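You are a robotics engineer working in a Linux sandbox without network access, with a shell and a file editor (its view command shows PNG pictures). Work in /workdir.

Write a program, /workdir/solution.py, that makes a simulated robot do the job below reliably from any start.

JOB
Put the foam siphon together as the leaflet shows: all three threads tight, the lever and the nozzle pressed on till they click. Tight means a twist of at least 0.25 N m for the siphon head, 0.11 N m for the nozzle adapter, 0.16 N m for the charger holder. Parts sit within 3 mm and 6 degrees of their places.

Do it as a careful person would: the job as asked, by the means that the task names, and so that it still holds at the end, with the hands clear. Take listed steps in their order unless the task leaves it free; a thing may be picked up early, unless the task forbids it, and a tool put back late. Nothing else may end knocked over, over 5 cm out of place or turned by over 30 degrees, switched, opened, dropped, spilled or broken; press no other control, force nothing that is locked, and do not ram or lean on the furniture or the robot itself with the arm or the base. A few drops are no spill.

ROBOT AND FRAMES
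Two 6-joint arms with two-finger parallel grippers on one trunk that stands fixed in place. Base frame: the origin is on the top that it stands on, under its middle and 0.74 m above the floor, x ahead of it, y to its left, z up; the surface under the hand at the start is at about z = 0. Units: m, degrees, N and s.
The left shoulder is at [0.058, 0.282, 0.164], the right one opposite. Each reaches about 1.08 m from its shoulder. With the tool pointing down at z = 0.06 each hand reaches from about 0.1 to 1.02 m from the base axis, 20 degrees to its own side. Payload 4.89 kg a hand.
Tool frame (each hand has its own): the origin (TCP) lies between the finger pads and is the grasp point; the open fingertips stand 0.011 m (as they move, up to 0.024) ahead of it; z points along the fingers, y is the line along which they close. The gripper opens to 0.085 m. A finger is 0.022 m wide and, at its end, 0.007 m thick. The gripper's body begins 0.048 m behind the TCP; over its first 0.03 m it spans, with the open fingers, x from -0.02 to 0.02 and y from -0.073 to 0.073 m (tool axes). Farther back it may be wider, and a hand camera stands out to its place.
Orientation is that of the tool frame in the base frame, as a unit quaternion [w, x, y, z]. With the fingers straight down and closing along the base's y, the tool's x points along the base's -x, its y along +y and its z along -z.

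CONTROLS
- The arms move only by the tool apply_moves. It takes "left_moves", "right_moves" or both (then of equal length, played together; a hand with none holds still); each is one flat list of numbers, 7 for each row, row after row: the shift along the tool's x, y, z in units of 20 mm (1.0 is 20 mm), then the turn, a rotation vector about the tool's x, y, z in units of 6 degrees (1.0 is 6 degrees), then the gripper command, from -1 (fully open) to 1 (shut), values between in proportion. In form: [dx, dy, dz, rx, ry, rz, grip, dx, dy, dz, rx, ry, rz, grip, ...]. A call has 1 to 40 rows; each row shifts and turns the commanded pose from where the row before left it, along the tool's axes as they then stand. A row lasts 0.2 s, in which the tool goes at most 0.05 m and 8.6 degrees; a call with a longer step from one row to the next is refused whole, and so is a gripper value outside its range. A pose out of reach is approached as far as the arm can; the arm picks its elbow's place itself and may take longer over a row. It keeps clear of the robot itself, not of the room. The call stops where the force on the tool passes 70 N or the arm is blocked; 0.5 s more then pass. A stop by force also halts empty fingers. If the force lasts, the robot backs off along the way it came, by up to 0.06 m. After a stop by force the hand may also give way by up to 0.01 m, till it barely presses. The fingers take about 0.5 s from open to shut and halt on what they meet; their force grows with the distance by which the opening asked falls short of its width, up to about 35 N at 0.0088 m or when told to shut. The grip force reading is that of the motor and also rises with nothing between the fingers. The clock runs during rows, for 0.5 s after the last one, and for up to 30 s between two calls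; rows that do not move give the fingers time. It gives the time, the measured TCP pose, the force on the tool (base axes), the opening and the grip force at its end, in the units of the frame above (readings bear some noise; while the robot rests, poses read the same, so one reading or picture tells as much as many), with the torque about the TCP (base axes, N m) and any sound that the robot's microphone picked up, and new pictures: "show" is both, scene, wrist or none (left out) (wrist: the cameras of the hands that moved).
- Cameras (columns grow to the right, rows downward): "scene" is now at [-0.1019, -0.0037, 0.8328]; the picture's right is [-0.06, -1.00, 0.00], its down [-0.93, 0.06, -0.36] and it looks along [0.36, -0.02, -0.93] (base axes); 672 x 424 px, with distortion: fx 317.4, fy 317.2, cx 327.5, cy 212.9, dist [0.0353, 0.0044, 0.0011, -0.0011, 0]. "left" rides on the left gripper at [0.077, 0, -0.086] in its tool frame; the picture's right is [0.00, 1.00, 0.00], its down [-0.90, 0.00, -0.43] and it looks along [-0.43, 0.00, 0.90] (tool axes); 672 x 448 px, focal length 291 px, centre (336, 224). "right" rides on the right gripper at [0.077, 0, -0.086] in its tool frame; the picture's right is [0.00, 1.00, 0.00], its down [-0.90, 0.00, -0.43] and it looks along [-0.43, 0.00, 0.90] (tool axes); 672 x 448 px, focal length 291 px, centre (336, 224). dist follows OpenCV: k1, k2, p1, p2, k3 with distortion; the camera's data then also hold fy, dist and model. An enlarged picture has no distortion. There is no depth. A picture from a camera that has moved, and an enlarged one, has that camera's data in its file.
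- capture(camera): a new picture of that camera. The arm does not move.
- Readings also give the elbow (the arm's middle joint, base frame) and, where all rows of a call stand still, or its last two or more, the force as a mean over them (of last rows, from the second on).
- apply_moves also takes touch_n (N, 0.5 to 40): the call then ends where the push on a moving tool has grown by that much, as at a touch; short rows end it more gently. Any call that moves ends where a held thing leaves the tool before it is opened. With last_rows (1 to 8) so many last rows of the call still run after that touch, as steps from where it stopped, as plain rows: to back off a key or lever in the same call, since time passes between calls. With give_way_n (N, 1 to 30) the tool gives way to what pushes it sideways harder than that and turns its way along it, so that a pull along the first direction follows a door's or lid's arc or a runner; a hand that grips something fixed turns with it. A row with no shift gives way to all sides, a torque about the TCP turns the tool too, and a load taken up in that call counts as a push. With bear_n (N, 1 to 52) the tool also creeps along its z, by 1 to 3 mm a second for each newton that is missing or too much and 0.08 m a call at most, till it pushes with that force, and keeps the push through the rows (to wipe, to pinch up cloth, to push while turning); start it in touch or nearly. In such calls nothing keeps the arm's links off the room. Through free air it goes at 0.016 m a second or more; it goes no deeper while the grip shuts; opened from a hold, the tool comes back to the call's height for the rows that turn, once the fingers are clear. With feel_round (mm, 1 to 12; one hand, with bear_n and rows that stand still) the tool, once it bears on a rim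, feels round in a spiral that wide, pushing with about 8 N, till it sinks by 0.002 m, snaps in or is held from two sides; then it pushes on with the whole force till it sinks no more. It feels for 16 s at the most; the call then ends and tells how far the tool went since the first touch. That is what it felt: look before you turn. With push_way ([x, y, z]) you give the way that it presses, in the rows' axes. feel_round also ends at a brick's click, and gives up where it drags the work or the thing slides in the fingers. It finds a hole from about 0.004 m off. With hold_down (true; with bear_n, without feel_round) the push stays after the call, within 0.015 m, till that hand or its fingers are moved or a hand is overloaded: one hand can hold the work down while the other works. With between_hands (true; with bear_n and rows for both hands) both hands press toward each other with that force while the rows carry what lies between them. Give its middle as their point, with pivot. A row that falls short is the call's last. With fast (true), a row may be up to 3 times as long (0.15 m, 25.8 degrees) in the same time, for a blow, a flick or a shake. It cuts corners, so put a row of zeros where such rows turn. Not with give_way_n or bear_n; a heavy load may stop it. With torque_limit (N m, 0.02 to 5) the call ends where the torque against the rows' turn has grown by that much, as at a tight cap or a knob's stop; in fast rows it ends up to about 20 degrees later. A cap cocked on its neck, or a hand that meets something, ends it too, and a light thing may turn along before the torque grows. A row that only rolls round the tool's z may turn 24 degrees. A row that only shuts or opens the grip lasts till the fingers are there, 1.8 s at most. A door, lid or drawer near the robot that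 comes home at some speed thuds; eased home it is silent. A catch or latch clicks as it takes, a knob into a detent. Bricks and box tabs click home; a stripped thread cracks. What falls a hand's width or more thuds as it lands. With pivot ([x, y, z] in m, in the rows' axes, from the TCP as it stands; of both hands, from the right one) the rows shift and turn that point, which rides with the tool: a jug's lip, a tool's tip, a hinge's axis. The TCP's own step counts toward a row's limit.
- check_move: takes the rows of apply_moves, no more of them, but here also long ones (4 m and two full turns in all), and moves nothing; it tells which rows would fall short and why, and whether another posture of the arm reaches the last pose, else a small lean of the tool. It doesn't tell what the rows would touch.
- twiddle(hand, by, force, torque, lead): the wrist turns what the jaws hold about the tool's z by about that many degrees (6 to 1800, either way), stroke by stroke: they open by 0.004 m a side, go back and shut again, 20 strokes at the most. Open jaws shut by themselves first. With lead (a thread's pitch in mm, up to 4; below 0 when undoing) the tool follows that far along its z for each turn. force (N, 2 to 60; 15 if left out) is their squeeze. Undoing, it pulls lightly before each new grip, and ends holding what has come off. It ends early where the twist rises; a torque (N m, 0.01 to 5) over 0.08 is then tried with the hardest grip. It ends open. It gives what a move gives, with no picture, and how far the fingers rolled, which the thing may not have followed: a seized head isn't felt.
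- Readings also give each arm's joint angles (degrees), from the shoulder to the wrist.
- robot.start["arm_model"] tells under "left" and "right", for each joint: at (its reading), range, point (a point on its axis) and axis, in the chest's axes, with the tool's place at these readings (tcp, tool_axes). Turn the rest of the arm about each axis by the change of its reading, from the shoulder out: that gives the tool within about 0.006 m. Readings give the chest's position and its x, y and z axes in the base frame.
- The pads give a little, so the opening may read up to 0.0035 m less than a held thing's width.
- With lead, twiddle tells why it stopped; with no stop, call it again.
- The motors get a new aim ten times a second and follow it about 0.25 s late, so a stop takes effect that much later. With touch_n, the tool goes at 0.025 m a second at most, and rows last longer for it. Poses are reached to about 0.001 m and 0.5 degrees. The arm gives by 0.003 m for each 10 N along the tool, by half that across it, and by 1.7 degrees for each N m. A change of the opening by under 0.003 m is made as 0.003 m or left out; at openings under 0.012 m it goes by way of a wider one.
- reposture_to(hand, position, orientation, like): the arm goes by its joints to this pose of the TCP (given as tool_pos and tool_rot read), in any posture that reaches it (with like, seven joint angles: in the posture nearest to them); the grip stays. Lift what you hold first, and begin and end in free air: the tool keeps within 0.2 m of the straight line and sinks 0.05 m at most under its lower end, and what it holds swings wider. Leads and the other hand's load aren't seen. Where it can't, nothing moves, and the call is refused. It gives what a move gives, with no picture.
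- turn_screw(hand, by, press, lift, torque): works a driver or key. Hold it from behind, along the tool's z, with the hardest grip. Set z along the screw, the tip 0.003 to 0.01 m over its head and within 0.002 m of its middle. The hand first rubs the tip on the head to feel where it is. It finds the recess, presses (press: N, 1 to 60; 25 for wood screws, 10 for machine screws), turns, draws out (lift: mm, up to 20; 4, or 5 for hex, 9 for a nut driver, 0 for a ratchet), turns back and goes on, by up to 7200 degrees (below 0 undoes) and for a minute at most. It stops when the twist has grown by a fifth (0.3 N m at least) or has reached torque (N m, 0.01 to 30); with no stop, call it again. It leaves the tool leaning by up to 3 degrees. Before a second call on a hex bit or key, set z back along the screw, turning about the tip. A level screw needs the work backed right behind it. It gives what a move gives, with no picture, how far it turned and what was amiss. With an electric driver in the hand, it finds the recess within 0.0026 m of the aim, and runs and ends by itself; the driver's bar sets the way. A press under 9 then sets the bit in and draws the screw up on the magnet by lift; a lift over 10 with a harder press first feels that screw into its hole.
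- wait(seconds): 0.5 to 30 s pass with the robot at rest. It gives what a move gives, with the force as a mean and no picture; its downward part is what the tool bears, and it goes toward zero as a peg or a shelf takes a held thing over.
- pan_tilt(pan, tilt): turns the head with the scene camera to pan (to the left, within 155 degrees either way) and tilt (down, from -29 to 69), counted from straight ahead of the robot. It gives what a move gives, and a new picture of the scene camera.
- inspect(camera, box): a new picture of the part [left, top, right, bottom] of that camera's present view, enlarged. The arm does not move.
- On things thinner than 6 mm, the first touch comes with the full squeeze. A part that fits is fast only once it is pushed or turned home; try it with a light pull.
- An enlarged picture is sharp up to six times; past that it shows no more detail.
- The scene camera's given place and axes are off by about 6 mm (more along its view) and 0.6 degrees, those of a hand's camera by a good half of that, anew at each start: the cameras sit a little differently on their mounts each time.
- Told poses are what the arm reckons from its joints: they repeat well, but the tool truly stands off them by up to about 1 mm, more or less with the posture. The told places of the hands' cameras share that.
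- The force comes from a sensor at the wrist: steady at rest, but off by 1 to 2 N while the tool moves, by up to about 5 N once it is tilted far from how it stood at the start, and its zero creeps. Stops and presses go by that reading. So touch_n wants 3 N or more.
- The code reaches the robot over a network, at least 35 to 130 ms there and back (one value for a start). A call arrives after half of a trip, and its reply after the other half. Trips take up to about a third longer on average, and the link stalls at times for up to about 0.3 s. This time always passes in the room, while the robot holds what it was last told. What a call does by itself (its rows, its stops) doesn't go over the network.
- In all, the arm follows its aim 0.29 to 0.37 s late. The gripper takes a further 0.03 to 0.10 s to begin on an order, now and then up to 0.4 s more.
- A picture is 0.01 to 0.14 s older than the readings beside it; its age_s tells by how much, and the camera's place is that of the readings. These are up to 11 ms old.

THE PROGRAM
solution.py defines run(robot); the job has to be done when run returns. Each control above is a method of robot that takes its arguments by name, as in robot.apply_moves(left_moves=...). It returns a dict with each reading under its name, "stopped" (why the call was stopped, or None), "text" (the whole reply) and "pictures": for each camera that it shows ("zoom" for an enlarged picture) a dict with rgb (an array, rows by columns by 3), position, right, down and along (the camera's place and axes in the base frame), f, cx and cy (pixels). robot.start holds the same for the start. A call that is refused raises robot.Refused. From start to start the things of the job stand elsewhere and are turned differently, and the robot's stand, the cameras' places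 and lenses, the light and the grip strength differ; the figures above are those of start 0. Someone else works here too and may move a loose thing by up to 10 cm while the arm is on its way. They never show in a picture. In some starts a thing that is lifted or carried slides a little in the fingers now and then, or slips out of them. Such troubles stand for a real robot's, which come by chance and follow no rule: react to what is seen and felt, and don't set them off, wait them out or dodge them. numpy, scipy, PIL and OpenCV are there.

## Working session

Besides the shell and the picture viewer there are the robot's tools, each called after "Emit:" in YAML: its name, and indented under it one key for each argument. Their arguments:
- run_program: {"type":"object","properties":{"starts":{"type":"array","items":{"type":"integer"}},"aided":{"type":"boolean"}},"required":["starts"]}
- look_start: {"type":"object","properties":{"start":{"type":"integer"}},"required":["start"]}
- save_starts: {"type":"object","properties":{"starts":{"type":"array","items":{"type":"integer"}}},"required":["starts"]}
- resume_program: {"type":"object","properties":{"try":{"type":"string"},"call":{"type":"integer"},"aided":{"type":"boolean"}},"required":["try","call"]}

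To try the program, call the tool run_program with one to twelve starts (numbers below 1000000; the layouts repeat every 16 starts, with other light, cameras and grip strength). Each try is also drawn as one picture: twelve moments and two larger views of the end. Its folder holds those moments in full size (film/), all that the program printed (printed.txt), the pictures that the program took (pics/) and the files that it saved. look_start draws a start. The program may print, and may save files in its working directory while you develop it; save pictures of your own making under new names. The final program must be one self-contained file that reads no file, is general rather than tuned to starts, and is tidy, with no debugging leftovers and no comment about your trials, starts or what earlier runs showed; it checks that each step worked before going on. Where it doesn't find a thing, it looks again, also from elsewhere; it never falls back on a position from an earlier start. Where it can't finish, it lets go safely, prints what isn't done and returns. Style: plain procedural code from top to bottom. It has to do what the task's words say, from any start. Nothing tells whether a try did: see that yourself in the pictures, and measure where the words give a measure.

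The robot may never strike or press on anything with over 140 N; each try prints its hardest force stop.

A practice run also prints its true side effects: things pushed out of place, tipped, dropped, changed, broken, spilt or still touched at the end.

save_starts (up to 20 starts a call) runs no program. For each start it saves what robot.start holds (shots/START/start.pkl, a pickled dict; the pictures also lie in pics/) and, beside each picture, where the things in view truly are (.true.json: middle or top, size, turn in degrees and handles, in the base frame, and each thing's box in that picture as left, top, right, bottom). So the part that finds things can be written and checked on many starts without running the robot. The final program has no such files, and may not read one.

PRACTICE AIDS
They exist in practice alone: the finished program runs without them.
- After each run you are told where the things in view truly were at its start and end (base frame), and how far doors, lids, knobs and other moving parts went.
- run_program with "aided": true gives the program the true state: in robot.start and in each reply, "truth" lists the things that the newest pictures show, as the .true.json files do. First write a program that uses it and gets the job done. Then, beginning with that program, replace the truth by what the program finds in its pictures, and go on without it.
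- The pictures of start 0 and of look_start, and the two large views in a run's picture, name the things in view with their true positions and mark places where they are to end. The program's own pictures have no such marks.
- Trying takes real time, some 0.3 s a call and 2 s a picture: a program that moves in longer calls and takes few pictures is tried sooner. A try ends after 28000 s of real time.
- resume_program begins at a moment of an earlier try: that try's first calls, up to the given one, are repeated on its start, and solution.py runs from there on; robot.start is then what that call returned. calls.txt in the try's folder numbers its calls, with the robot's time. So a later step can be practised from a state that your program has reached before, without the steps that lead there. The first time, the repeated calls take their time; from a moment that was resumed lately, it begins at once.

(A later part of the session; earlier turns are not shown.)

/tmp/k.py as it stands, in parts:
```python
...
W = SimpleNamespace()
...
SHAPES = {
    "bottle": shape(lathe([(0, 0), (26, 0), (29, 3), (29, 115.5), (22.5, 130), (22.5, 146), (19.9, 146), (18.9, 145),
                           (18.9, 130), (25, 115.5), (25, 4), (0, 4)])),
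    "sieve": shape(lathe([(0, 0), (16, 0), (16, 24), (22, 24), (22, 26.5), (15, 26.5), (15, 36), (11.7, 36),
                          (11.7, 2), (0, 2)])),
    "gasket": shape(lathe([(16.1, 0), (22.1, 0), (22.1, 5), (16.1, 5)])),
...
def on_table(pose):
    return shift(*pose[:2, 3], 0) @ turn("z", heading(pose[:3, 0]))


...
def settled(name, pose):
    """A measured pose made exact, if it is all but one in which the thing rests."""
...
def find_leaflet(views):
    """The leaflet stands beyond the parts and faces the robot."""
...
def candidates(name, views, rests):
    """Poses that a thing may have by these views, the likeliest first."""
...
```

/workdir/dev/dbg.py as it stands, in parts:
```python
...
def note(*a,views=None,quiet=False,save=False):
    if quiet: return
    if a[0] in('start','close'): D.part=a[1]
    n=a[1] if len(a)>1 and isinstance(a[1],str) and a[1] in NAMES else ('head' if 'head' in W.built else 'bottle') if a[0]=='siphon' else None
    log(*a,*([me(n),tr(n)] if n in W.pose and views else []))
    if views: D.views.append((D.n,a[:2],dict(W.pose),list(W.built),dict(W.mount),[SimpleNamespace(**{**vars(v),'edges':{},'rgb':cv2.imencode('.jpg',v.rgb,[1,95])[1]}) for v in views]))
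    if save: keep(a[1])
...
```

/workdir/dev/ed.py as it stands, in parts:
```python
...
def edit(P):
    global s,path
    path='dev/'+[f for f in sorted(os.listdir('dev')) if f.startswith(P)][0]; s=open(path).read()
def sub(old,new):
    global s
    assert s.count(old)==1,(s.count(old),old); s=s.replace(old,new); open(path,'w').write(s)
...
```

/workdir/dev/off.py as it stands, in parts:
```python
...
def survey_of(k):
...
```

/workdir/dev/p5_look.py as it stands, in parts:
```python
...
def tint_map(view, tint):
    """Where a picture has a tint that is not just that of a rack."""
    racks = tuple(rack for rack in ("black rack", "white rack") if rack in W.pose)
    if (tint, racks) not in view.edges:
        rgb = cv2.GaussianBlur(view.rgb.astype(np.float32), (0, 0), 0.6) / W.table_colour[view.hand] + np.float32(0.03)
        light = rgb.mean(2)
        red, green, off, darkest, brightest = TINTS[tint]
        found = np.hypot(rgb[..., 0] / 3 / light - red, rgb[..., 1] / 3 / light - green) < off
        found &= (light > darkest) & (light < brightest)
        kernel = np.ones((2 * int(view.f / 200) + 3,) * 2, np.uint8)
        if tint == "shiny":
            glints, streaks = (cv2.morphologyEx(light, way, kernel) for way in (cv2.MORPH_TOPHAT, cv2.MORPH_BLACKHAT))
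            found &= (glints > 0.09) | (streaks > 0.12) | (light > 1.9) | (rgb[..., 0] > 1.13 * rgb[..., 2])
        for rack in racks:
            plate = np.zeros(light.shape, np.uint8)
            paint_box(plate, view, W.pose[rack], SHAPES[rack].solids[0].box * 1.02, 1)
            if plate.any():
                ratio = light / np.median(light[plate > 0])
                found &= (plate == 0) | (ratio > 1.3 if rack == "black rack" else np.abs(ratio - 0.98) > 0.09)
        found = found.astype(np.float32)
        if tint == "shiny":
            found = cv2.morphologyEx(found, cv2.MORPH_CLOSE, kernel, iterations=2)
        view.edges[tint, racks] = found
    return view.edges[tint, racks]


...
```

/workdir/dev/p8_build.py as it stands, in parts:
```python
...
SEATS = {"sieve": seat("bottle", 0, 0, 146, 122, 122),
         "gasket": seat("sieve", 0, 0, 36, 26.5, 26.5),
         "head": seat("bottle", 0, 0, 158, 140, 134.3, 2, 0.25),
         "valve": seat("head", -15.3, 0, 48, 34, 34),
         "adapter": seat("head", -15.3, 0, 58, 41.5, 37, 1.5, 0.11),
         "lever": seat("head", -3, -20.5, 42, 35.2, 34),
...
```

```bash
cd /workdir && export OMP_NUM_THREADS=1; grep -n "edges" dev/p4_camera.py; sed -n '/^def edge_map/,/^def /p;/^def search/,$p' dev/p4_camera.py | head -60; cat > dev/mem.py <<'E'
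exec(open('/workdir/dev/off.py').read())
import resource
cv2.setNumThreads(1)
def note(*a,**k): pass
rss=lambda:resource.getrusage(resource.RUSAGE_SELF).ru_maxrss//1024
views=survey_of(int(sys.argv[1]))[0]; print('base',rss(),len(views)); t=time.time()
W.pose["leaflet"]=W.pose["leaflet's prop"]=on_table(find_leaflet(views)); print('leaflet',rss(),end='; ')
for name in ("blue rack", "black rack", "white rack", "bottle", "gasket", "nozzle", "charger", "holder", "head","sieve", "lever", "valve", "adapter"):
    for pose in candidates(name, views, SHAPES[name].rests[:3 if name == "lever" else 1])[:1]:
        W.pose[name] = settled(name, pose) if name in SEATS else on_table(pose)
    print(name,rss(),end='; ')
print('\ntime',round(time.time()-t),'sum',sum(p.sum() for p in W.pose.values()))
print([(k,np.asarray(v).nbytes>>10) for k,v in views[0].edges.items()])
E
python3 dev/mem.py 6 | cut -c1-900
```

```text
17:                           middle=np.array([picture["cx"], picture["cy"]]) - 0.5, edges={})
125:def find_edges(view, pixels, normals, reach):
128:    if "smooth" not in view.edges:
129:        view.edges["smooth"] = cv2.GaussianBlur(view.rgb.astype(np.float32), (0, 0), blur)
133:    profile = sum(sample(view.edges["smooth"], across + k * along) for k in (-2, -1, 0, 1, 2)) / 5
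144:    """Move a shape till its lines lie on the pictures' edges. Gives the pose and the share of lines that do.
161:                offsets, clear = find_edges(view, pixels, normals, window)
174:    """Where a picture, halved so many times, has edges, and their direction (as a doubled angle)."""
175:    if level not in view.edges:
183:        view.edges[level] = np.dstack([xx - yy, 2 * xy]) / scale[..., None]
184:    return view.edges[level]
194:    """The shift (base frame) that brings a shape's lines best onto edges, and its body onto a tint. With its score."""
200:    edges, tinted, total = np.zeros(len(shifts)), 0, 20
210:        edges, total = edges + found.reshape(len(shifts), -1) @ np.float32(doubled.ravel()), total + weights.sum()
213:    scores = edges / total + 0.4 * tinted / len(views)
def edge_map(view, level):
    """Where a picture, halved so many times, has edges, and their direction (as a doubled angle)."""
    if level not in view.edges:
        image = view.rgb.astype(np.float32)
        for _ in range(level):
            image = cv2.pyrDown(image)
        image = cv2.GaussianBlur(image, (0, 0), 0.7)
        dx, dy = (cv2.Sobel(image, -1, i, 1 - i, scale=1 / 8) for i in (1, 0))
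        xx, yy, xy = (dx * dx).sum(2), (dy * dy).sum(2), (dx * dy).sum(2)
        scale = xx + yy + 30 + 0.5 * cv2.GaussianBlur(xx + yy, (0, 0), 1.5)
        view.edges[level] = np.dstack([xx - yy, 2 * xy]) / scale[..., None]
    return view.edges[level]


def grid(step, x, y, z=0.0):
def search(shape, pose, views, shifts, step, blockers=None, tint=None):
    """The shift (base frame) that brings a shape's lines best onto edges, and its body onto a tint. With its score."""
    def shifted_pixels(view, points):
        camera = camera_of(view)
        local = np.float32(apply(inverse(camera) @ pose, points)) + np.float32(shifts @ camera[:3, :3])[:, None]
        return view.middle.astype(np.float32) + np.float32(view.f) * local[..., :2] / local[..., 2:]

    edges, tinted, total = np.zeros(len(shifts)), 0, 20
    for view in views:
        points, directions, weights = outline(shape, pose, view, max(2 * step, shape.size / 25), blockers)
        if len(points) < 5:
            continue
        _, normals = pixels_and_normals(view, pose, points, directions)
        scale = view.f / apply(inverse(camera_of(view)) @ pose, shape.middle)[2]
        level = int(np.clip(np.round(np.log2(0.8 * step * abs(scale))), 0, 4))
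        doubled = np.c_[normals[:, 0] ** 2 - normals[:, 1] ** 2, 2 * normals[:, 0] * normals[:, 1]] * weights[:, None]
        found = sample(edge_map(view, level), shifted_pixels(view, points) / 2 ** level)
        edges, total = edges + found.reshape(len(shifts), -1) @ np.float32(doubled.ravel()), total + weights.sum()
        if tint:
            tinted = tinted + sample(tint_map(view, tint), shifted_pixels(view, shape.balls[:, :3])).mean(1)
    scores = edges / total + 0.4 * tinted / len(views)
    return shift(*shifts[np.argmax(scores)]) @ pose, scores.max()
base 104 10
leaflet 126; Traceback (most recent call last):
  File "/workdir/dev/mem.py", line 9, in <module>
    for pose in candidates(name, views, SHAPES[name].rests[:3 if name == "lever" else 1])[:1]:
                ~~~~~~~~~~^^^^^^^^^^^^^^^^^^^^^^^^^^^^^^^^^^^^^^^^^^^^^^^^^^^^^^^^^^^^^^^
  File "dev/p6_find.py", line 24, in candidates
    for place in likely_places(name, views)[:4 + 2 * W.tries]:
                 ~~~~~~~~~~~~~^^^^^^^^^^^^^
  File "dev/p5_look.py", line 101, in likely_places
    tinted, seen = tinted + free * sample(tint_map(view, shape.tint), pixels), seen + free
                                          ~~~~~~~~^^^^^^^^^^^^^^^^^^
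  File "dev/p5_look.py", line 67, in tint_map
    rgb = cv2.GaussianBlur(view.rgb.astype(np.float32), (0, 0), 0.6) / W.table_colour[view.hand] + np.float32(0.03)
                                                                       ~~~~~~~~~~~~~~^^^^^^^^^^^
KeyError: 'left'
```

```bash
cd /workdir && export OMP_NUM_THREADS=1; sed -i 's/^W.pose\["leaflet"\]=/W.table_colour={h:np.median([v.rgb[:270:4,::4] for v in views if v.hand==h],(0,1,2)).astype(np.float32) for h in HANDS}\n&/' dev/mem.py; python3 dev/mem.py 6 | sed "s/ rack'//g;s/'//g" | cut -c1-700; sed -n '/^def sample/,/^def /p' dev/p4_camera.py
```

```text
base 104 10
leaflet 126; blue rack 169; black rack 197; white rack 206; bottle 221; gasket 248; nozzle 268; charger 284; holder 291; head 314; sieve 314; lever 314; valve 321; adapter 321; 
time 25 sum 48.92399410649003
[(2, 147), (smooth, 3528), ((navy, ()), 1176), ((black, ()), 1176), (1, 588), ((white, (black,)), 1176), ((red, (black, white)), 1176), ((blue, (black, white)), 1176), ((green, (black, white)), 1176), (0, 2352), ((gold, (black, white)), 1176), ((dark, (black, white)), 1176), ((shiny, (black, white)), 1176), ((white, (black, white)), 1176)]
def sample(image, pixels):
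    """The picture's values at a table (rows by columns) of places."""
    return cv2.remap(image, pixels.astype(np.float32), None, cv2.INTER_LINEAR, borderMode=cv2.BORDER_REPLICATE)


def solid_outline(solid, eye, spacing):
```

```bash
cd /workdir && export OMP_NUM_THREADS=1; python3 - <<'E'
exec(open('dev/ed.py').read())
edit('p5')
sub('''    if (tint, racks) not in view.edges:
''','''    if view.edges.get("last tint") != (tint, racks):
''')
sub('''        view.edges[tint, racks] = found
    return view.edges[tint, racks]
''','''        view.edges["last tint"], view.edges["tinted"] = (tint, racks), found
    return view.edges["tinted"]
''')
E
sed -i 's/view\.edges/view.cache/g; s/edges={})/cache={})/' dev/p4_camera.py dev/p5_look.py; sed -i "s/'edges':{}/'cache':{}/" dev/dbg.py; grep -n "\.edges\|'edges'" dev/*.py | cut -c1-120
python3 dev/mem.py 6 | head -3 | cut -c1-300; dev/final.sh && python3 dev/lint.py; awk 'length>120' solution.py; grep -n "note(\|truth\|#D\|open(" solution.py; mkdir -p dev/old/v065 && cp dev/p*.py dev/old/v065/ && cp solution.py dev/old/v065/solution_final.py
```

```text
dev/mem.py:14:print([(k,np.asarray(v).nbytes>>10) for k,v in views[0].edges.items()])
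base 104 10
 2051 12858 99259 solution.py
0 lines over 130
unused globals []
[]Traceback (most recent call last):
  File "/workdir/dev/mem.py", line 8, in <module>
    W.pose["leaflet"]=W.pose["leaflet's prop"]=on_table(find_leaflet(views)); print('leaflet',rss(),end='; ')
                                                        ~~~~~~~~~~~~^^^^^^^
  File "dev/p5_look.py", line 202, in find_leaflet
    found = [search(shape, shift(0.58, y, 0) @ turn("z", yaw), views, grid(0.006, 0.09, 0.06), 0.006, blockers)
             ~~~~~~^^^^^^^^^^^^^^^^^^^^^^^^^^^^^^^^^^^^^^^^^^^^^^^^^^^^^^^^^^^^^^^^^^^^^^^^^^^^^^^^^^^^^^^^^^^^
  File "dev/p4_camera.py", line 209, in search
    found = sample(edge_map(view, level), shifted_pixels(view, points) / 2 ** level)
                   ~~~~~~~~^^^^^^^^^^^^^
  File "dev/p4_camera.py", line 175, in edge_map
    if level not in view.cache:
                    ^^^^^^^^^^
AttributeError: 'types.SimpleNamespace' object has no attribute 'cache'
```

```bash
cd /workdir && export OMP_NUM_THREADS=1; sed -i 's/^W.table_colour=/for v in views: v.cache={}\n&/; $d' dev/mem.py; python3 dev/mem.py 6 | cut -c1-300; grep -n "cache={}" solution.py
```

```text
base 104 10
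leaflet 126; blue rack 167; black rack 181; white rack 181; bottle 185; gasket 188; nozzle 194; charger 198; holder 198; head 201; sieve 201; lever 201; valve 201; adapter 204; 
time 30 sum 48.92399410649003
601:                           middle=np.array([picture["cx"], picture["cy"]]) - 0.5, cache={})
```

Emit:
run_program:
  starts: [79,80,82,83,84,86,88,89,91,92,94,97]

```text
start 79: the program ran to its end; ended at 1432 s after 705 calls; force stops 0; side effects: none; picture: runs/065_start79/film.png
truly, at the start (base frame, m): siphon bottle middle [0.392, 0.075, 0.073], turned 34.0 degrees; infusion sieve middle [0.232, 0.092, 0.018], turned -85.0 degrees; head gasket middle [0.26, 0.213, 0.023], turned 68.0 degrees; piston valve middle [0.183, 0.125, 0.012], turned 20.0 degrees; gas charger middle [0.236, -0.259, 0.033], turned -57.0 degrees; siphon head middle [0.367, 0.308, 0.036], turned 16.0 degrees; nozzle adapter middle [0.414, -0.161, 0.011], turned -104.0 degrees; siphon lever middle [0.304, 0.031, 0.008], turned -8.0 degrees; charger holder middle [0.268, -0.166, 0.023], turned -99.0 degrees; foam nozzle middle [0.403, -0.078, 0.008], turned -90.0 degrees; siphon leaflet middle [0.554, 0.071, 0.133], turned -93.0 degrees; gun valve middle [0.347, -0.401, 0.029], turned 90.0 degrees; gun valve middle [0.302, -0.401, 0.029], turned 90.0 degrees; gun valve middle [0.347, -0.449, 0.029], turned 90.0 degrees; gun valve middle [0.302, -0.449, 0.029], turned 90.0 degrees; gun valve middle [0.257, -0.401, 0.029], turned 90.0 degrees
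truly, at the end (base frame, m): siphon bottle middle [0.391, 0.074, 0.073], turned 37.0 degrees; infusion sieve middle [0.392, 0.074, 0.14], turned -100.0 degrees; head gasket middle [0.391, 0.074, 0.15], turned 40.0 degrees; piston valve middle [0.375, 0.074, 0.18], turned 16.0 degrees; gas charger middle [0.406, 0.073, 0.2], turned -8.0 degrees; siphon head middle [0.391, 0.074, 0.162], turned -1.0 degrees; nozzle adapter middle [0.376, 0.074, 0.189], turned -104.0 degrees; siphon lever middle [0.388, 0.035, 0.169], turned 0.0 degrees; charger holder middle [0.406, 0.073, 0.21], turned 119.0 degrees; foam nozzle middle [0.376, 0.074, 0.218], turned 64.0 degrees

start 80: the program ran to its end; ended at 1328 s after 683 calls; force stops 0; side effects: none; picture: runs/065_start80/film.png
truly, at the start (base frame, m): siphon bottle middle [0.295, 0.043, 0.073], turned -170.0 degrees; infusion sieve middle [0.38, 0.203, 0.018], turned -84.0 degrees; head gasket middle [0.24, 0.15, 0.023], turned 90.0 degrees; piston valve middle [0.178, 0.19, 0.012], turned 179.0 degrees; gas charger middle [0.144, -0.162, 0.033], turned 38.0 degrees; siphon head middle [0.087, 0.148, 0.028], turned 38.0 degrees; nozzle adapter middle [0.205, -0.216, 0.011], turned 28.0 degrees; siphon lever middle [0.406, 0.116, 0.008], turned -36.0 degrees; charger holder middle [0.161, 0.053, 0.015], turned -117.0 degrees; foam nozzle middle [0.111, -0.018, 0.008], turned 63.0 degrees; siphon leaflet middle [0.587, 0.032, 0.133], turned -90.0 degrees; charger rack middle [0.32, -0.138, 0.019], turned -123.0 degrees; gun valve middle [0.347, -0.401, 0.029], turned 90.0 degrees; gun valve middle [0.347, -0.449, 0.029], turned 90.0 degrees; gun valve middle [0.302, -0.401, 0.029],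 turned 90.0 degrees; gun valve middle [0.302, -0.449, 0.029], turned 90.0 degrees
truly, at the end (base frame, m): siphon bottle middle [0.292, 0.04, 0.073], turned -176.0 degrees; infusion sieve middle [0.292, 0.04, 0.14], turned -110.0 degrees; head gasket middle [0.292, 0.04, 0.15], turned 76.0 degrees; piston valve middle [0.277, 0.044, 0.18], turned 115.0 degrees; gas charger middle [0.307, 0.036, 0.2], turned 86.0 degrees; siphon head middle [0.292, 0.04, 0.162], turned -15.0 degrees; nozzle adapter middle [0.277, 0.044, 0.189], turned 136.0 degrees; siphon lever middle [0.279, 0.004, 0.169], turned -15.0 degrees; charger holder middle [0.307, 0.036, 0.21], turned 37.0 degrees; foam nozzle middle [0.277, 0.044, 0.218], turned 24.0 degrees

start 82: the program ran to its end; ended at 1382 s after 667 calls; force stops 0; side effects: none; picture: runs/065_start82/film.png
truly, at the start (base frame, m): siphon bottle middle [0.308, 0.015, 0.073], turned 38.0 degrees; infusion sieve middle [0.088, 0.142, 0.018], turned -42.0 degrees; head gasket middle [0.221, 0.162, 0.023], turned 94.0 degrees; piston valve middle [0.0, 0.128, 0.012], turned 162.0 degrees; gas charger middle [0.154, 0.007, 0.033], turned -37.0 degrees; siphon head middle [-0.005, 0.213, 0.028], turned 9.0 degrees; nozzle adapter middle [0.088, -0.035, 0.011], turned -100.0 degrees; siphon lever middle [0.219, 0.077, 0.008], turned -85.0 degrees; charger holder middle [0.083, -0.107, 0.015], turned -89.0 degrees; foam nozzle middle [0.366, -0.129, 0.008], turned -40.0 degrees; siphon leaflet middle [0.535, 0.144, 0.133], turned -83.0 degrees; soda gun leaflet middle [0.529, -0.64, 0.133], turned -90.0 degrees; gun valve middle [0.297, -0.401, 0.029], turned 90.0 degrees
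truly, at the end (base frame, m): siphon bottle middle [0.307, 0.014, 0.073], turned 37.0 degrees; infusion sieve middle [0.307, 0.014, 0.14], turned -63.0 degrees; head gasket middle [0.307, 0.014, 0.15], turned 70.0 degrees; piston valve middle [0.293, 0.022, 0.18], turned 157.0 degrees; gas charger middle [0.32, 0.006, 0.2], turned -14.0 degrees; siphon head middle [0.307, 0.014, 0.162], turned -29.0 degrees; nozzle adapter middle [0.294, 0.021, 0.189], turned -153.0 degrees; siphon lever middle [0.285, -0.018, 0.169], turned -29.0 degrees; charger holder middle [0.32, 0.007, 0.21], turned 130.0 degrees; foam nozzle middle [0.294, 0.021, 0.218], turned 60.0 degrees

start 83: the program ran to its end; ended at 1742 s after 784 calls; force stops 0; side effects: none; picture: runs/065_start83/film.png
truly, at the start (base frame, m): siphon bottle middle [0.125, 0.1, 0.073], turned -168.0 degrees; infusion sieve middle [0.13, 0.295, 0.018], turned 37.0 degrees; head gasket middle [0.249, 0.277, 0.023], turned 96.0 degrees; gas charger middle [0.216, 0.182, 0.033], turned 176.0 degrees; siphon head middle [0.399, 0.172, 0.028], turned 87.0 degrees; nozzle adapter middle [0.217, -0.178, 0.011], turned -90.0 degrees; siphon lever middle [0.391, -0.149, 0.008], turned 33.0 degrees; charger holder middle [0.228, 0.095, 0.015], turned -78.0 degrees; foam nozzle middle [0.312, 0.077, 0.008], turned -11.0 degrees; siphon leaflet middle [0.562, 0.093, 0.133], turned -92.0 degrees; charger rack middle [0.302, -0.037, 0.019], turned -89.0 degrees; sieve rack middle [0.284, 0.325, 0.017], turned -84.0 degrees
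truly, at the end (base frame, m): siphon bottle middle [0.178, -0.042, 0.073], turned 164.0 degrees; infusion sieve middle [0.179, -0.042, 0.14], turned 17.0 degrees; head gasket middle [0.178, -0.042, 0.15], turned 71.0 degrees; piston valve middle [0.164, -0.047, 0.18], turned -7.0 degrees; gas charger middle [0.193, -0.038, 0.2], turned 170.0 degrees; siphon head middle [0.178, -0.042, 0.162], turned 16.0 degrees; nozzle adapter middle [0.164, -0.046, 0.189], turned -83.0 degrees; siphon lever middle [0.186, -0.08, 0.169], turned 16.0 degrees; charger holder middle [0.193, -0.038, 0.21], turned 146.0 degrees; foam nozzle middle [0.164, -0.046, 0.218], turned -72.0 degrees
take_places: the head has left the fingers
add_part: the head has to be fetched again
add_part: the head is no longer where it was
add_part: the right hand met something on its way in

start 84: the program ran to its end; ended at 1413 s after 663 calls; force stops 0; side effects: none; picture: runs/065_start84/film.png
truly, at the start (base frame, m): siphon bottle middle [0.297, 0.049, 0.073], turned 14.0 degrees; infusion sieve middle [0.158, -0.071, 0.018], turned -141.0 degrees; head gasket middle [0.23, 0.144, 0.023], turned 88.0 degrees; piston valve middle [0.323, -0.015, 0.012], turned -67.0 degrees; gas charger middle [0.08, -0.245, 0.033], turned -94.0 degrees; siphon head middle [0.142, 0.287, 0.028], turned -141.0 degrees; nozzle adapter middle [0.198, -0.257, 0.011], turned 59.0 degrees; siphon lever middle [0.345, -0.067, 0.016], turned -121.0 degrees; charger holder middle [0.403, -0.168, 0.023], turned -134.0 degrees; foam nozzle middle [0.177, 0.056, 0.008], turned 108.0 degrees; siphon leaflet middle [0.571, 0.148, 0.133], turned -99.0 degrees; gun valve middle [0.348, -0.401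, 0.029], turned 90.0 degrees; gun valve middle [0.348, -0.449, 0.029], turned 90.0 degrees; gun valve middle [0.303, -0.401, 0.029], turned 90.0 degrees; gun valve middle [0.303, -0.449, 0.029], turned 90.0 degrees; soda gun leaflet middle [0.579, -0.64, 0.133], turned -90.0 degrees
truly, at the end (base frame, m): siphon bottle middle [0.293, 0.05, 0.073], turned 14.0 degrees; infusion sieve middle [0.292, 0.049, 0.14], turned -165.0 degrees; head gasket middle [0.292, 0.049, 0.15], turned 73.0 degrees; piston valve middle [0.307, 0.048, 0.18], turned -71.0 degrees; gas charger middle [0.277, 0.051, 0.2], turned -54.0 degrees; siphon head middle [0.293, 0.05, 0.162], turned 176.0 degrees; nozzle adapter middle [0.308, 0.049, 0.189], turned 67.0 degrees; siphon lever middle [0.298, 0.088, 0.169], turned 176.0 degrees; charger holder middle [0.277, 0.051, 0.21], turned 64.0 degrees; foam nozzle middle [0.308, 0.049, 0.218], turned -71.0 degrees

start 86: the program ran to its end; ended at 1294 s after 646 calls; force stops 0; side effects: none; picture: runs/065_start86/film.png
truly, at the start (base frame, m): siphon bottle middle [0.223, 0.034, 0.073], turned -14.0 degrees; infusion sieve middle [0.409, 0.263, 0.018], turned 42.0 degrees; head gasket middle [0.24, 0.15, 0.023], turned 90.0 degrees; gas charger middle [0.097, -0.008, 0.033], turned 120.0 degrees; siphon head middle [0.24, 0.351, 0.028], turned 34.0 degrees; nozzle adapter middle [0.205, -0.206, 0.019], turned 82.0 degrees; siphon lever middle [0.387, -0.168, 0.008], turned 24.0 degrees; charger holder middle [0.122, 0.137, 0.015], turned 69.0 degrees; foam nozzle middle [0.406, 0.129, 0.008], turned -32.0 degrees; siphon leaflet middle [0.581, 0.09, 0.133], turned -98.0 degrees; charger rack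 middle [0.268, -0.165, 0.019], turned -82.0 degrees; sieve rack middle [0.28, 0.195, 0.017], turned -90.0 degrees
truly, at the end (base frame, m): siphon bottle middle [0.223, 0.033, 0.073], turned -13.0 degrees; infusion sieve middle [0.223, 0.033, 0.14], turned 21.0 degrees; head gasket middle [0.223, 0.033, 0.15], turned 87.0 degrees; piston valve middle [0.207, 0.03, 0.18], turned -59.0 degrees; gas charger middle [0.238, 0.036, 0.2], turned 109.0 degrees; siphon head middle [0.223, 0.033, 0.162], turned 10.0 degrees; nozzle adapter middle [0.208, 0.03, 0.189], turned -93.0 degrees; siphon lever middle [0.226, -0.006, 0.169], turned 9.0 degrees; charger holder middle [0.238, 0.036, 0.21], turned 148.0 degrees; foam nozzle middle [0.208, 0.03, 0.218], turned -100.0 degrees

start 88: the program ran to its end; ended at 1411 s after 677 calls; force stops 0; side effects: none; picture: runs/065_start88/film.png
truly, at the start (base frame, m): siphon bottle middle [0.307, -0.05, 0.073], turned 176.0 degrees; infusion sieve middle [0.185, -0.062, 0.018], turned -40.0 degrees; head gasket middle [0.281, 0.093, 0.023], turned 79.0 degrees; piston valve middle [0.333, 0.135, 0.02], turned -163.0 degrees; gas charger middle [0.367, -0.404, 0.033], turned 147.0 degrees; siphon head middle [0.135, 0.105, 0.028], turned 146.0 degrees; nozzle adapter middle [0.065, -0.068, 0.011], turned 82.0 degrees; siphon lever middle [0.102, -0.255, 0.008], turned 150.0 degrees; charger holder middle [0.157, -0.273, 0.023], turned 65.0 degrees; foam nozzle middle [0.38, -0.081, 0.008], turned 95.0 degrees; siphon leaflet middle [0.595, -0.078, 0.133], turned -85.0 degrees; gun valve middle [0.348, -0.549, 0.029], turned 90.0 degrees; gun valve middle [0.348, -0.501, 0.029], turned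 90.0 degrees; soda gun leaflet middle [0.579, -0.74, 0.133], turned -90.0 degrees; gun valve middle [0.303, -0.549, 0.029], turned 90.0 degrees; gun valve middle [0.303, -0.501, 0.029], turned 90.0 degrees
truly, at the end (base frame, m): siphon bottle middle [0.306, -0.05, 0.073], turned 179.0 degrees; infusion sieve middle [0.307, -0.051, 0.14], turned -75.0 degrees; head gasket middle [0.306, -0.05, 0.15], turned 82.0 degrees; piston valve middle [0.303, -0.065, 0.18], turned -160.0 degrees; siphon head middle [0.306, -0.05, 0.162], turned 78.0 degrees; nozzle adapter middle [0.303, -0.065, 0.189], turned -143.0 degrees; siphon lever middle [0.344, -0.06, 0.169], turned 80.0 degrees; charger holder middle [0.309, -0.035, 0.21], turned 113.0 degrees; foam nozzle middle [0.303, -0.065, 0.218], turned 5.0 degrees

start 89: the program ran to its end; ended at 1463 s after 691 calls; force stops 0; side effects: none; picture: runs/065_start89/film.png
truly, at the start (base frame, m): siphon bottle middle [0.133, 0.097, 0.073], turned -48.0 degrees; infusion sieve middle [0.106, -0.038, 0.018], turned -101.0 degrees; head gasket middle [0.24, 0.05, 0.023], turned 90.0 degrees; gas charger middle [0.232, -0.088, 0.033], turned 40.0 degrees; siphon head middle [0.309, -0.059, 0.028], turned -78.0 degrees; nozzle adapter middle [0.142, -0.146, 0.011], turned 62.0 degrees; siphon lever middle [0.415, -0.055, 0.008], turned 38.0 degrees; charger holder middle [0.296, -0.415, 0.015], turned -13.0 degrees; foam nozzle middle [0.178, -0.051, 0.008], turned 24.0 degrees; siphon leaflet middle [0.578, -0.12, 0.133], turned -91.0 degrees; gun valve middle [0.347, -0.501, 0.029], turned 90.0 degrees; gun valve middle [0.302, -0.501, 0.029], turned 90.0 degrees; gun valve middle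 [0.347, -0.549, 0.029], turned 90.0 degrees; charger rack middle [0.28, -0.235, 0.019], turned -90.0 degrees; gun valve middle [0.257, -0.501, 0.029], turned 90.0 degrees; gun valve middle [0.302, -0.549, 0.029], turned 90.0 degrees
truly, at the end (base frame, m): siphon bottle middle [0.396, 0.156, 0.073], turned -74.0 degrees; siphon head middle [0.396, 0.156, 0.162], turned -94.0 degrees; nozzle adapter middle [0.398, 0.171, 0.189], turned -67.0 degrees; siphon lever middle [0.358, 0.162, 0.169], turned -94.0 degrees; charger holder middle [0.395, 0.141, 0.21], turned 70.0 degrees; foam nozzle middle [0.398, 0.171, 0.218], turned -124.0 degrees

start 91: the program ran to its end; ended at 1718 s after 761 calls; force stops 0; side effects: none; picture: runs/065_start91/film.png
truly, at the start (base frame, m): siphon bottle middle [0.139, -0.14, 0.073], turned -173.0 degrees; infusion sieve middle [0.094, 0.264, 0.018], turned -172.0 degrees; head gasket middle [0.24, 0.15, 0.023], turned 90.0 degrees; piston valve middle [0.334, 0.076, 0.012], turned -59.0 degrees; gas charger middle [0.443, -0.077, 0.033], turned 177.0 degrees; siphon head middle [0.136, -0.008, 0.028], turned -58.0 degrees; nozzle adapter middle [0.474, -0.195, 0.011], turned 12.0 degrees; siphon lever middle [0.359, -0.026, 0.008], turned 180.0 degrees; charger holder middle [0.269, -0.112, 0.023], turned -12.0 degrees; foam nozzle middle [0.409, 0.137, 0.008], turned -103.0 degrees; siphon leaflet middle [0.583, 0.052, 0.133], turned -88.0 degrees; soda gun leaflet middle [0.579, -0.64, 0.133], turned -90.0 degrees; gun valve middle [0.347, -0.449, 0.029], turned 90.0 degrees; sieve rack middle [0.28, 0.195, 0.017], turned -90.0 degrees; gun valve middle [0.347, -0.401, 0.029], turned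 90.0 degrees; gun valve middle [0.302, -0.449, 0.029], turned 90.0 degrees
truly, at the end (base frame, m): siphon bottle middle [0.257, -0.001, 0.073], turned -147.0 degrees; head gasket middle [0.257, 0.0, 0.15], turned 33.0 degrees; piston valve middle [0.254, 0.015, 0.18], turned -72.0 degrees; gas charger middle [0.26, -0.016, 0.2], turned 172.0 degrees; siphon head middle [0.257, -0.001, 0.162], turned -79.0 degrees; nozzle adapter middle [0.254, 0.014, 0.189], turned 101.0 degrees; siphon lever middle [0.219, -0.005, 0.169], turned -79.0 degrees; charger holder middle [0.26, -0.016, 0.21], turned 36.0 degrees; foam nozzle middle [0.254, 0.014, 0.218], turned 23.0 degrees
add_part: the gasket has left the fingers
add_part: the lever has left the fingers

start 92: the program ran to its end; ended at 1574 s after 752 calls; force stops 0; side effects: none; picture: runs/065_start92/film.png
truly, at the start (base frame, m): siphon bottle middle [0.06, 0.125, 0.073], turned -86.0 degrees; head gasket middle [0.233, 0.244, 0.023], turned 87.0 degrees; piston valve middle [0.164, 0.119, 0.012], turned -107.0 degrees; gas charger middle [0.305, 0.15, 0.033], turned 47.0 degrees; siphon head middle [0.412, 0.185, 0.028], turned -107.0 degrees; nozzle adapter middle [0.405, -0.144, 0.011], turned 168.0 degrees; siphon lever middle [0.416, 0.098, 0.008], turned 29.0 degrees; charger holder middle [0.237, 0.115, 0.015], turned 65.0 degrees; foam nozzle middle [0.154, -0.049, 0.008], turned 107.0 degrees; siphon leaflet middle [0.581, 0.014, 0.133], turned -95.0 degrees; charger rack middle [0.28, -0.035, 0.019], turned -90.0 degrees; sieve rack middle [0.275, 0.286, 0.017], turned -93.0 degrees; gun valve middle [0.347, -0.301, 0.029], turned 90.0 degrees
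truly, at the end (base frame, m): siphon bottle middle [0.342, 0.077, 0.073], turned -45.0 degrees; infusion sieve middle [0.342, 0.078, 0.14], turned -158.0 degrees; head gasket middle [0.342, 0.078, 0.15], turned 40.0 degrees; piston valve middle [0.346, 0.092, 0.18], turned -124.0 degrees; gas charger middle [0.339, 0.063, 0.2], turned 121.0 degrees; siphon head middle [0.342, 0.077, 0.162], turned -105.0 degrees; nozzle adapter middle [0.346, 0.092, 0.189], turned 108.0 degrees; siphon lever middle [0.306, 0.09, 0.169], turned -105.0 degrees; charger holder middle [0.338, 0.063, 0.21], turned 31.0 degrees; foam nozzle middle [0.346, 0.092, 0.218], turned -30.0 degrees
add_part: the gasket has left the fingers
add_part: the gasket has left the fingers

start 94: the program ran to its end; ended at 1558 s after 723 calls; force stops 0; side effects: none; picture: runs/065_start94/film.png
truly, at the start (base frame, m): siphon bottle middle [0.39, 0.045, 0.073], turned -85.0 degrees; infusion sieve middle [0.375, 0.145, 0.022], turned 72.0 degrees; head gasket middle [0.24, 0.15, 0.023], turned 90.0 degrees; piston valve middle [0.434, 0.275, 0.012], turned 21.0 degrees; gas charger middle [0.225, 0.055, 0.033], turned 53.0 degrees; siphon head middle [0.168, 0.295, 0.028], turned -51.0 degrees; nozzle adapter middle [0.082, -0.055, 0.011], turned -90.0 degrees; siphon lever middle [0.158, -0.073, 0.008], turned 102.0 degrees; charger holder middle [0.392, -0.237, 0.015], turned -33.0 degrees; foam nozzle middle [0.256, -0.268, 0.008], turned 118.0 degrees; siphon leaflet middle [0.581, 0.01, 0.133], turned -84.0 degrees; gun valve middle [0.347, -0.401, 0.029], turned 90.0 degrees; sieve rack middle [0.28, 0.195, 0.017], turned -90.0 degrees; gun valve middle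 [0.302, -0.401, 0.029], turned 90.0 degrees; gun valve middle [0.347, -0.449, 0.029], turned 90.0 degrees; gun valve middle [0.302, -0.449, 0.029], turned 90.0 degrees
truly, at the end (base frame, m): siphon bottle middle [0.388, 0.043, 0.073], turned -82.0 degrees; gas charger middle [0.39, 0.028, 0.2], turned 35.0 degrees; siphon head middle [0.388, 0.043, 0.162], turned -81.0 degrees; nozzle adapter middle [0.385, 0.058, 0.189], turned 84.0 degrees; siphon lever middle [0.349, 0.04, 0.169], turned -81.0 degrees; charger holder middle [0.39, 0.028, 0.21], turned -2.0 degrees; foam nozzle middle [0.385, 0.058, 0.218], turned 14.0 degrees
add_part: the adapter has left the fingers
add_part: the left hand met something on its way in

start 97: the program ran to its end; ended at 1643 s after 791 calls; force stops 0; side effects: none; picture: runs/065_start97/film.png
truly, at the start (base frame, m): siphon bottle middle [0.324, 0.107, 0.073], turned -35.0 degrees; infusion sieve middle [0.413, 0.099, 0.018], turned -95.0 degrees; head gasket middle [0.247, 0.212, 0.023], turned 98.0 degrees; piston valve middle [0.126, 0.272, 0.012], turned -165.0 degrees; gas charger middle [0.401, 0.204, 0.033], turned 72.0 degrees; siphon head middle [0.257, 0.423, 0.028], turned -50.0 degrees; nozzle adapter middle [0.055, 0.072, 0.011], turned -172.0 degrees; siphon lever middle [0.196, -0.121, 0.006], turned 122.0 degrees; charger holder middle [0.131, 0.087, 0.015], turned -27.0 degrees; foam nozzle middle [0.401, -0.177, 0.008], turned 123.0 degrees; siphon leaflet middle [0.588, 0.215, 0.133], turned -100.0 degrees; charger rack middle [0.302, -0.065, 0.019], turned -79.0 degrees; sieve rack middle [0.281, 0.263, 0.017], turned -82.0 degrees
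truly, at the end (base frame, m): siphon bottle middle [0.324, 0.109, 0.073], turned -32.0 degrees; infusion sieve middle [0.325, 0.109, 0.14], turned -72.0 degrees; head gasket middle [0.324, 0.109, 0.15], turned 84.0 degrees; gas charger middle [0.333, 0.097, 0.2], turned 25.0 degrees; siphon head middle [0.324, 0.109, 0.162], turned -53.0 degrees; nozzle adapter middle [0.315, 0.121, 0.189], turned -28.0 degrees; siphon lever middle [0.291, 0.088, 0.169], turned -54.0 degrees; charger holder middle [0.334, 0.097, 0.21], turned 160.0 degrees; foam nozzle middle [0.315, 0.121, 0.218], turned 121.0 degrees
take_places: the siphon can't be made out
add_part: the holder has left the fingers
```

```bash
cd /workdir; cmp solution.py runs/065_start97/solution.py && echo same; grep -c "Not done" runs/065*/printed.txt | awk -F: '{s+=$2} END{print s" not done"}'; grep -n "#" solution.py | grep -v -- "-----" | cut -c1-135; python3 - <<'E'
import cv2,numpy as np
ims=[cv2.imread(f'runs/065_start{s}/film.png')[640:940,100:560] for s in (88,89,91,94)]
cv2.imwrite('/tmp/a.png',np.vstack([np.hstack(ims[:2]),np.hstack(ims[2:])]))
E
```

```text
same
0 not done
16:# All that is known at present about the robot and the things on the table.
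215:# The open finger pads in the tool frame, by which a hand's camera is set true.
324:# The window wall behind the table (as one huge ball), and the bench on the right with all that is on it.
336:PLATE = 0.008  # the height of the racks' plates
337:FLOORS = np.array([-0.006, -0.006, PLATE, PLATE] * 2 + [PLATE] * 4)  # how low each of a hand's boxes may go
830:# Tints as shares of red and green, how far they may be off, and brightness relative to the table.
1008:# Where the left hand looks over the table from (x, y, yaw, pitch); the right hand mirrors it.
1184:# The soft gasket stays round when it is taken by its wall. On its peg, only a light grip round it fits.
1187:# The lever is taken by its blade with the hub on the camera's side, where the fingers don't hide it.
1189:# A part is put in by its first pinch, from above. From any other, it is handed over to the one before.
1203:# A part that can't be taken so where it is, is first moved to a free place, by any of those pinches or by these.
1238:    own = NOTHING if name == "sieve" else SHAPES[name].balls - (0, 0, 0, 0.001)  # its balls overstate its flange
1311:    pads = shift(0, 0, fingertip(W.opening[hand]) - 0.005) @ turn("y", -37)  # with z along the camera's line of sight
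```

View /tmp/a.png

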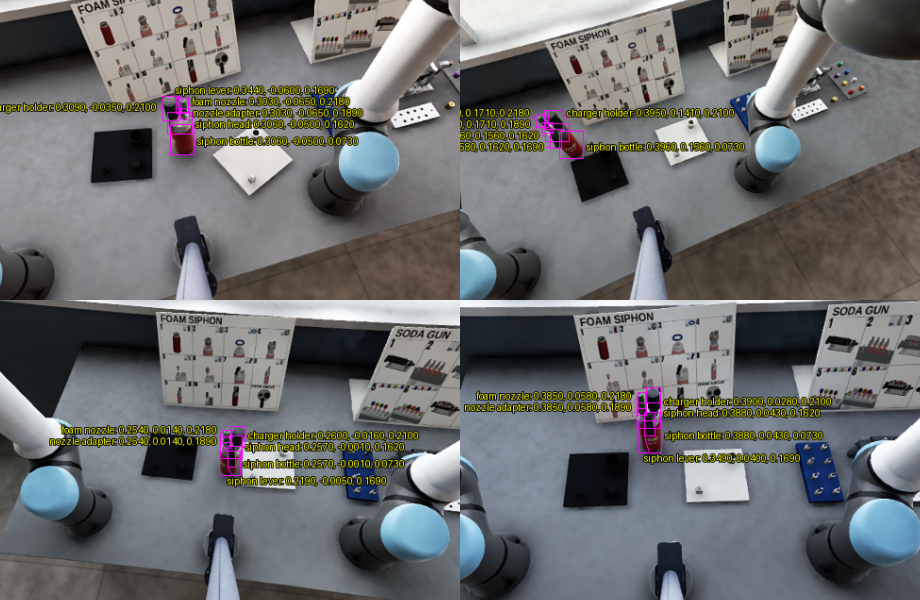

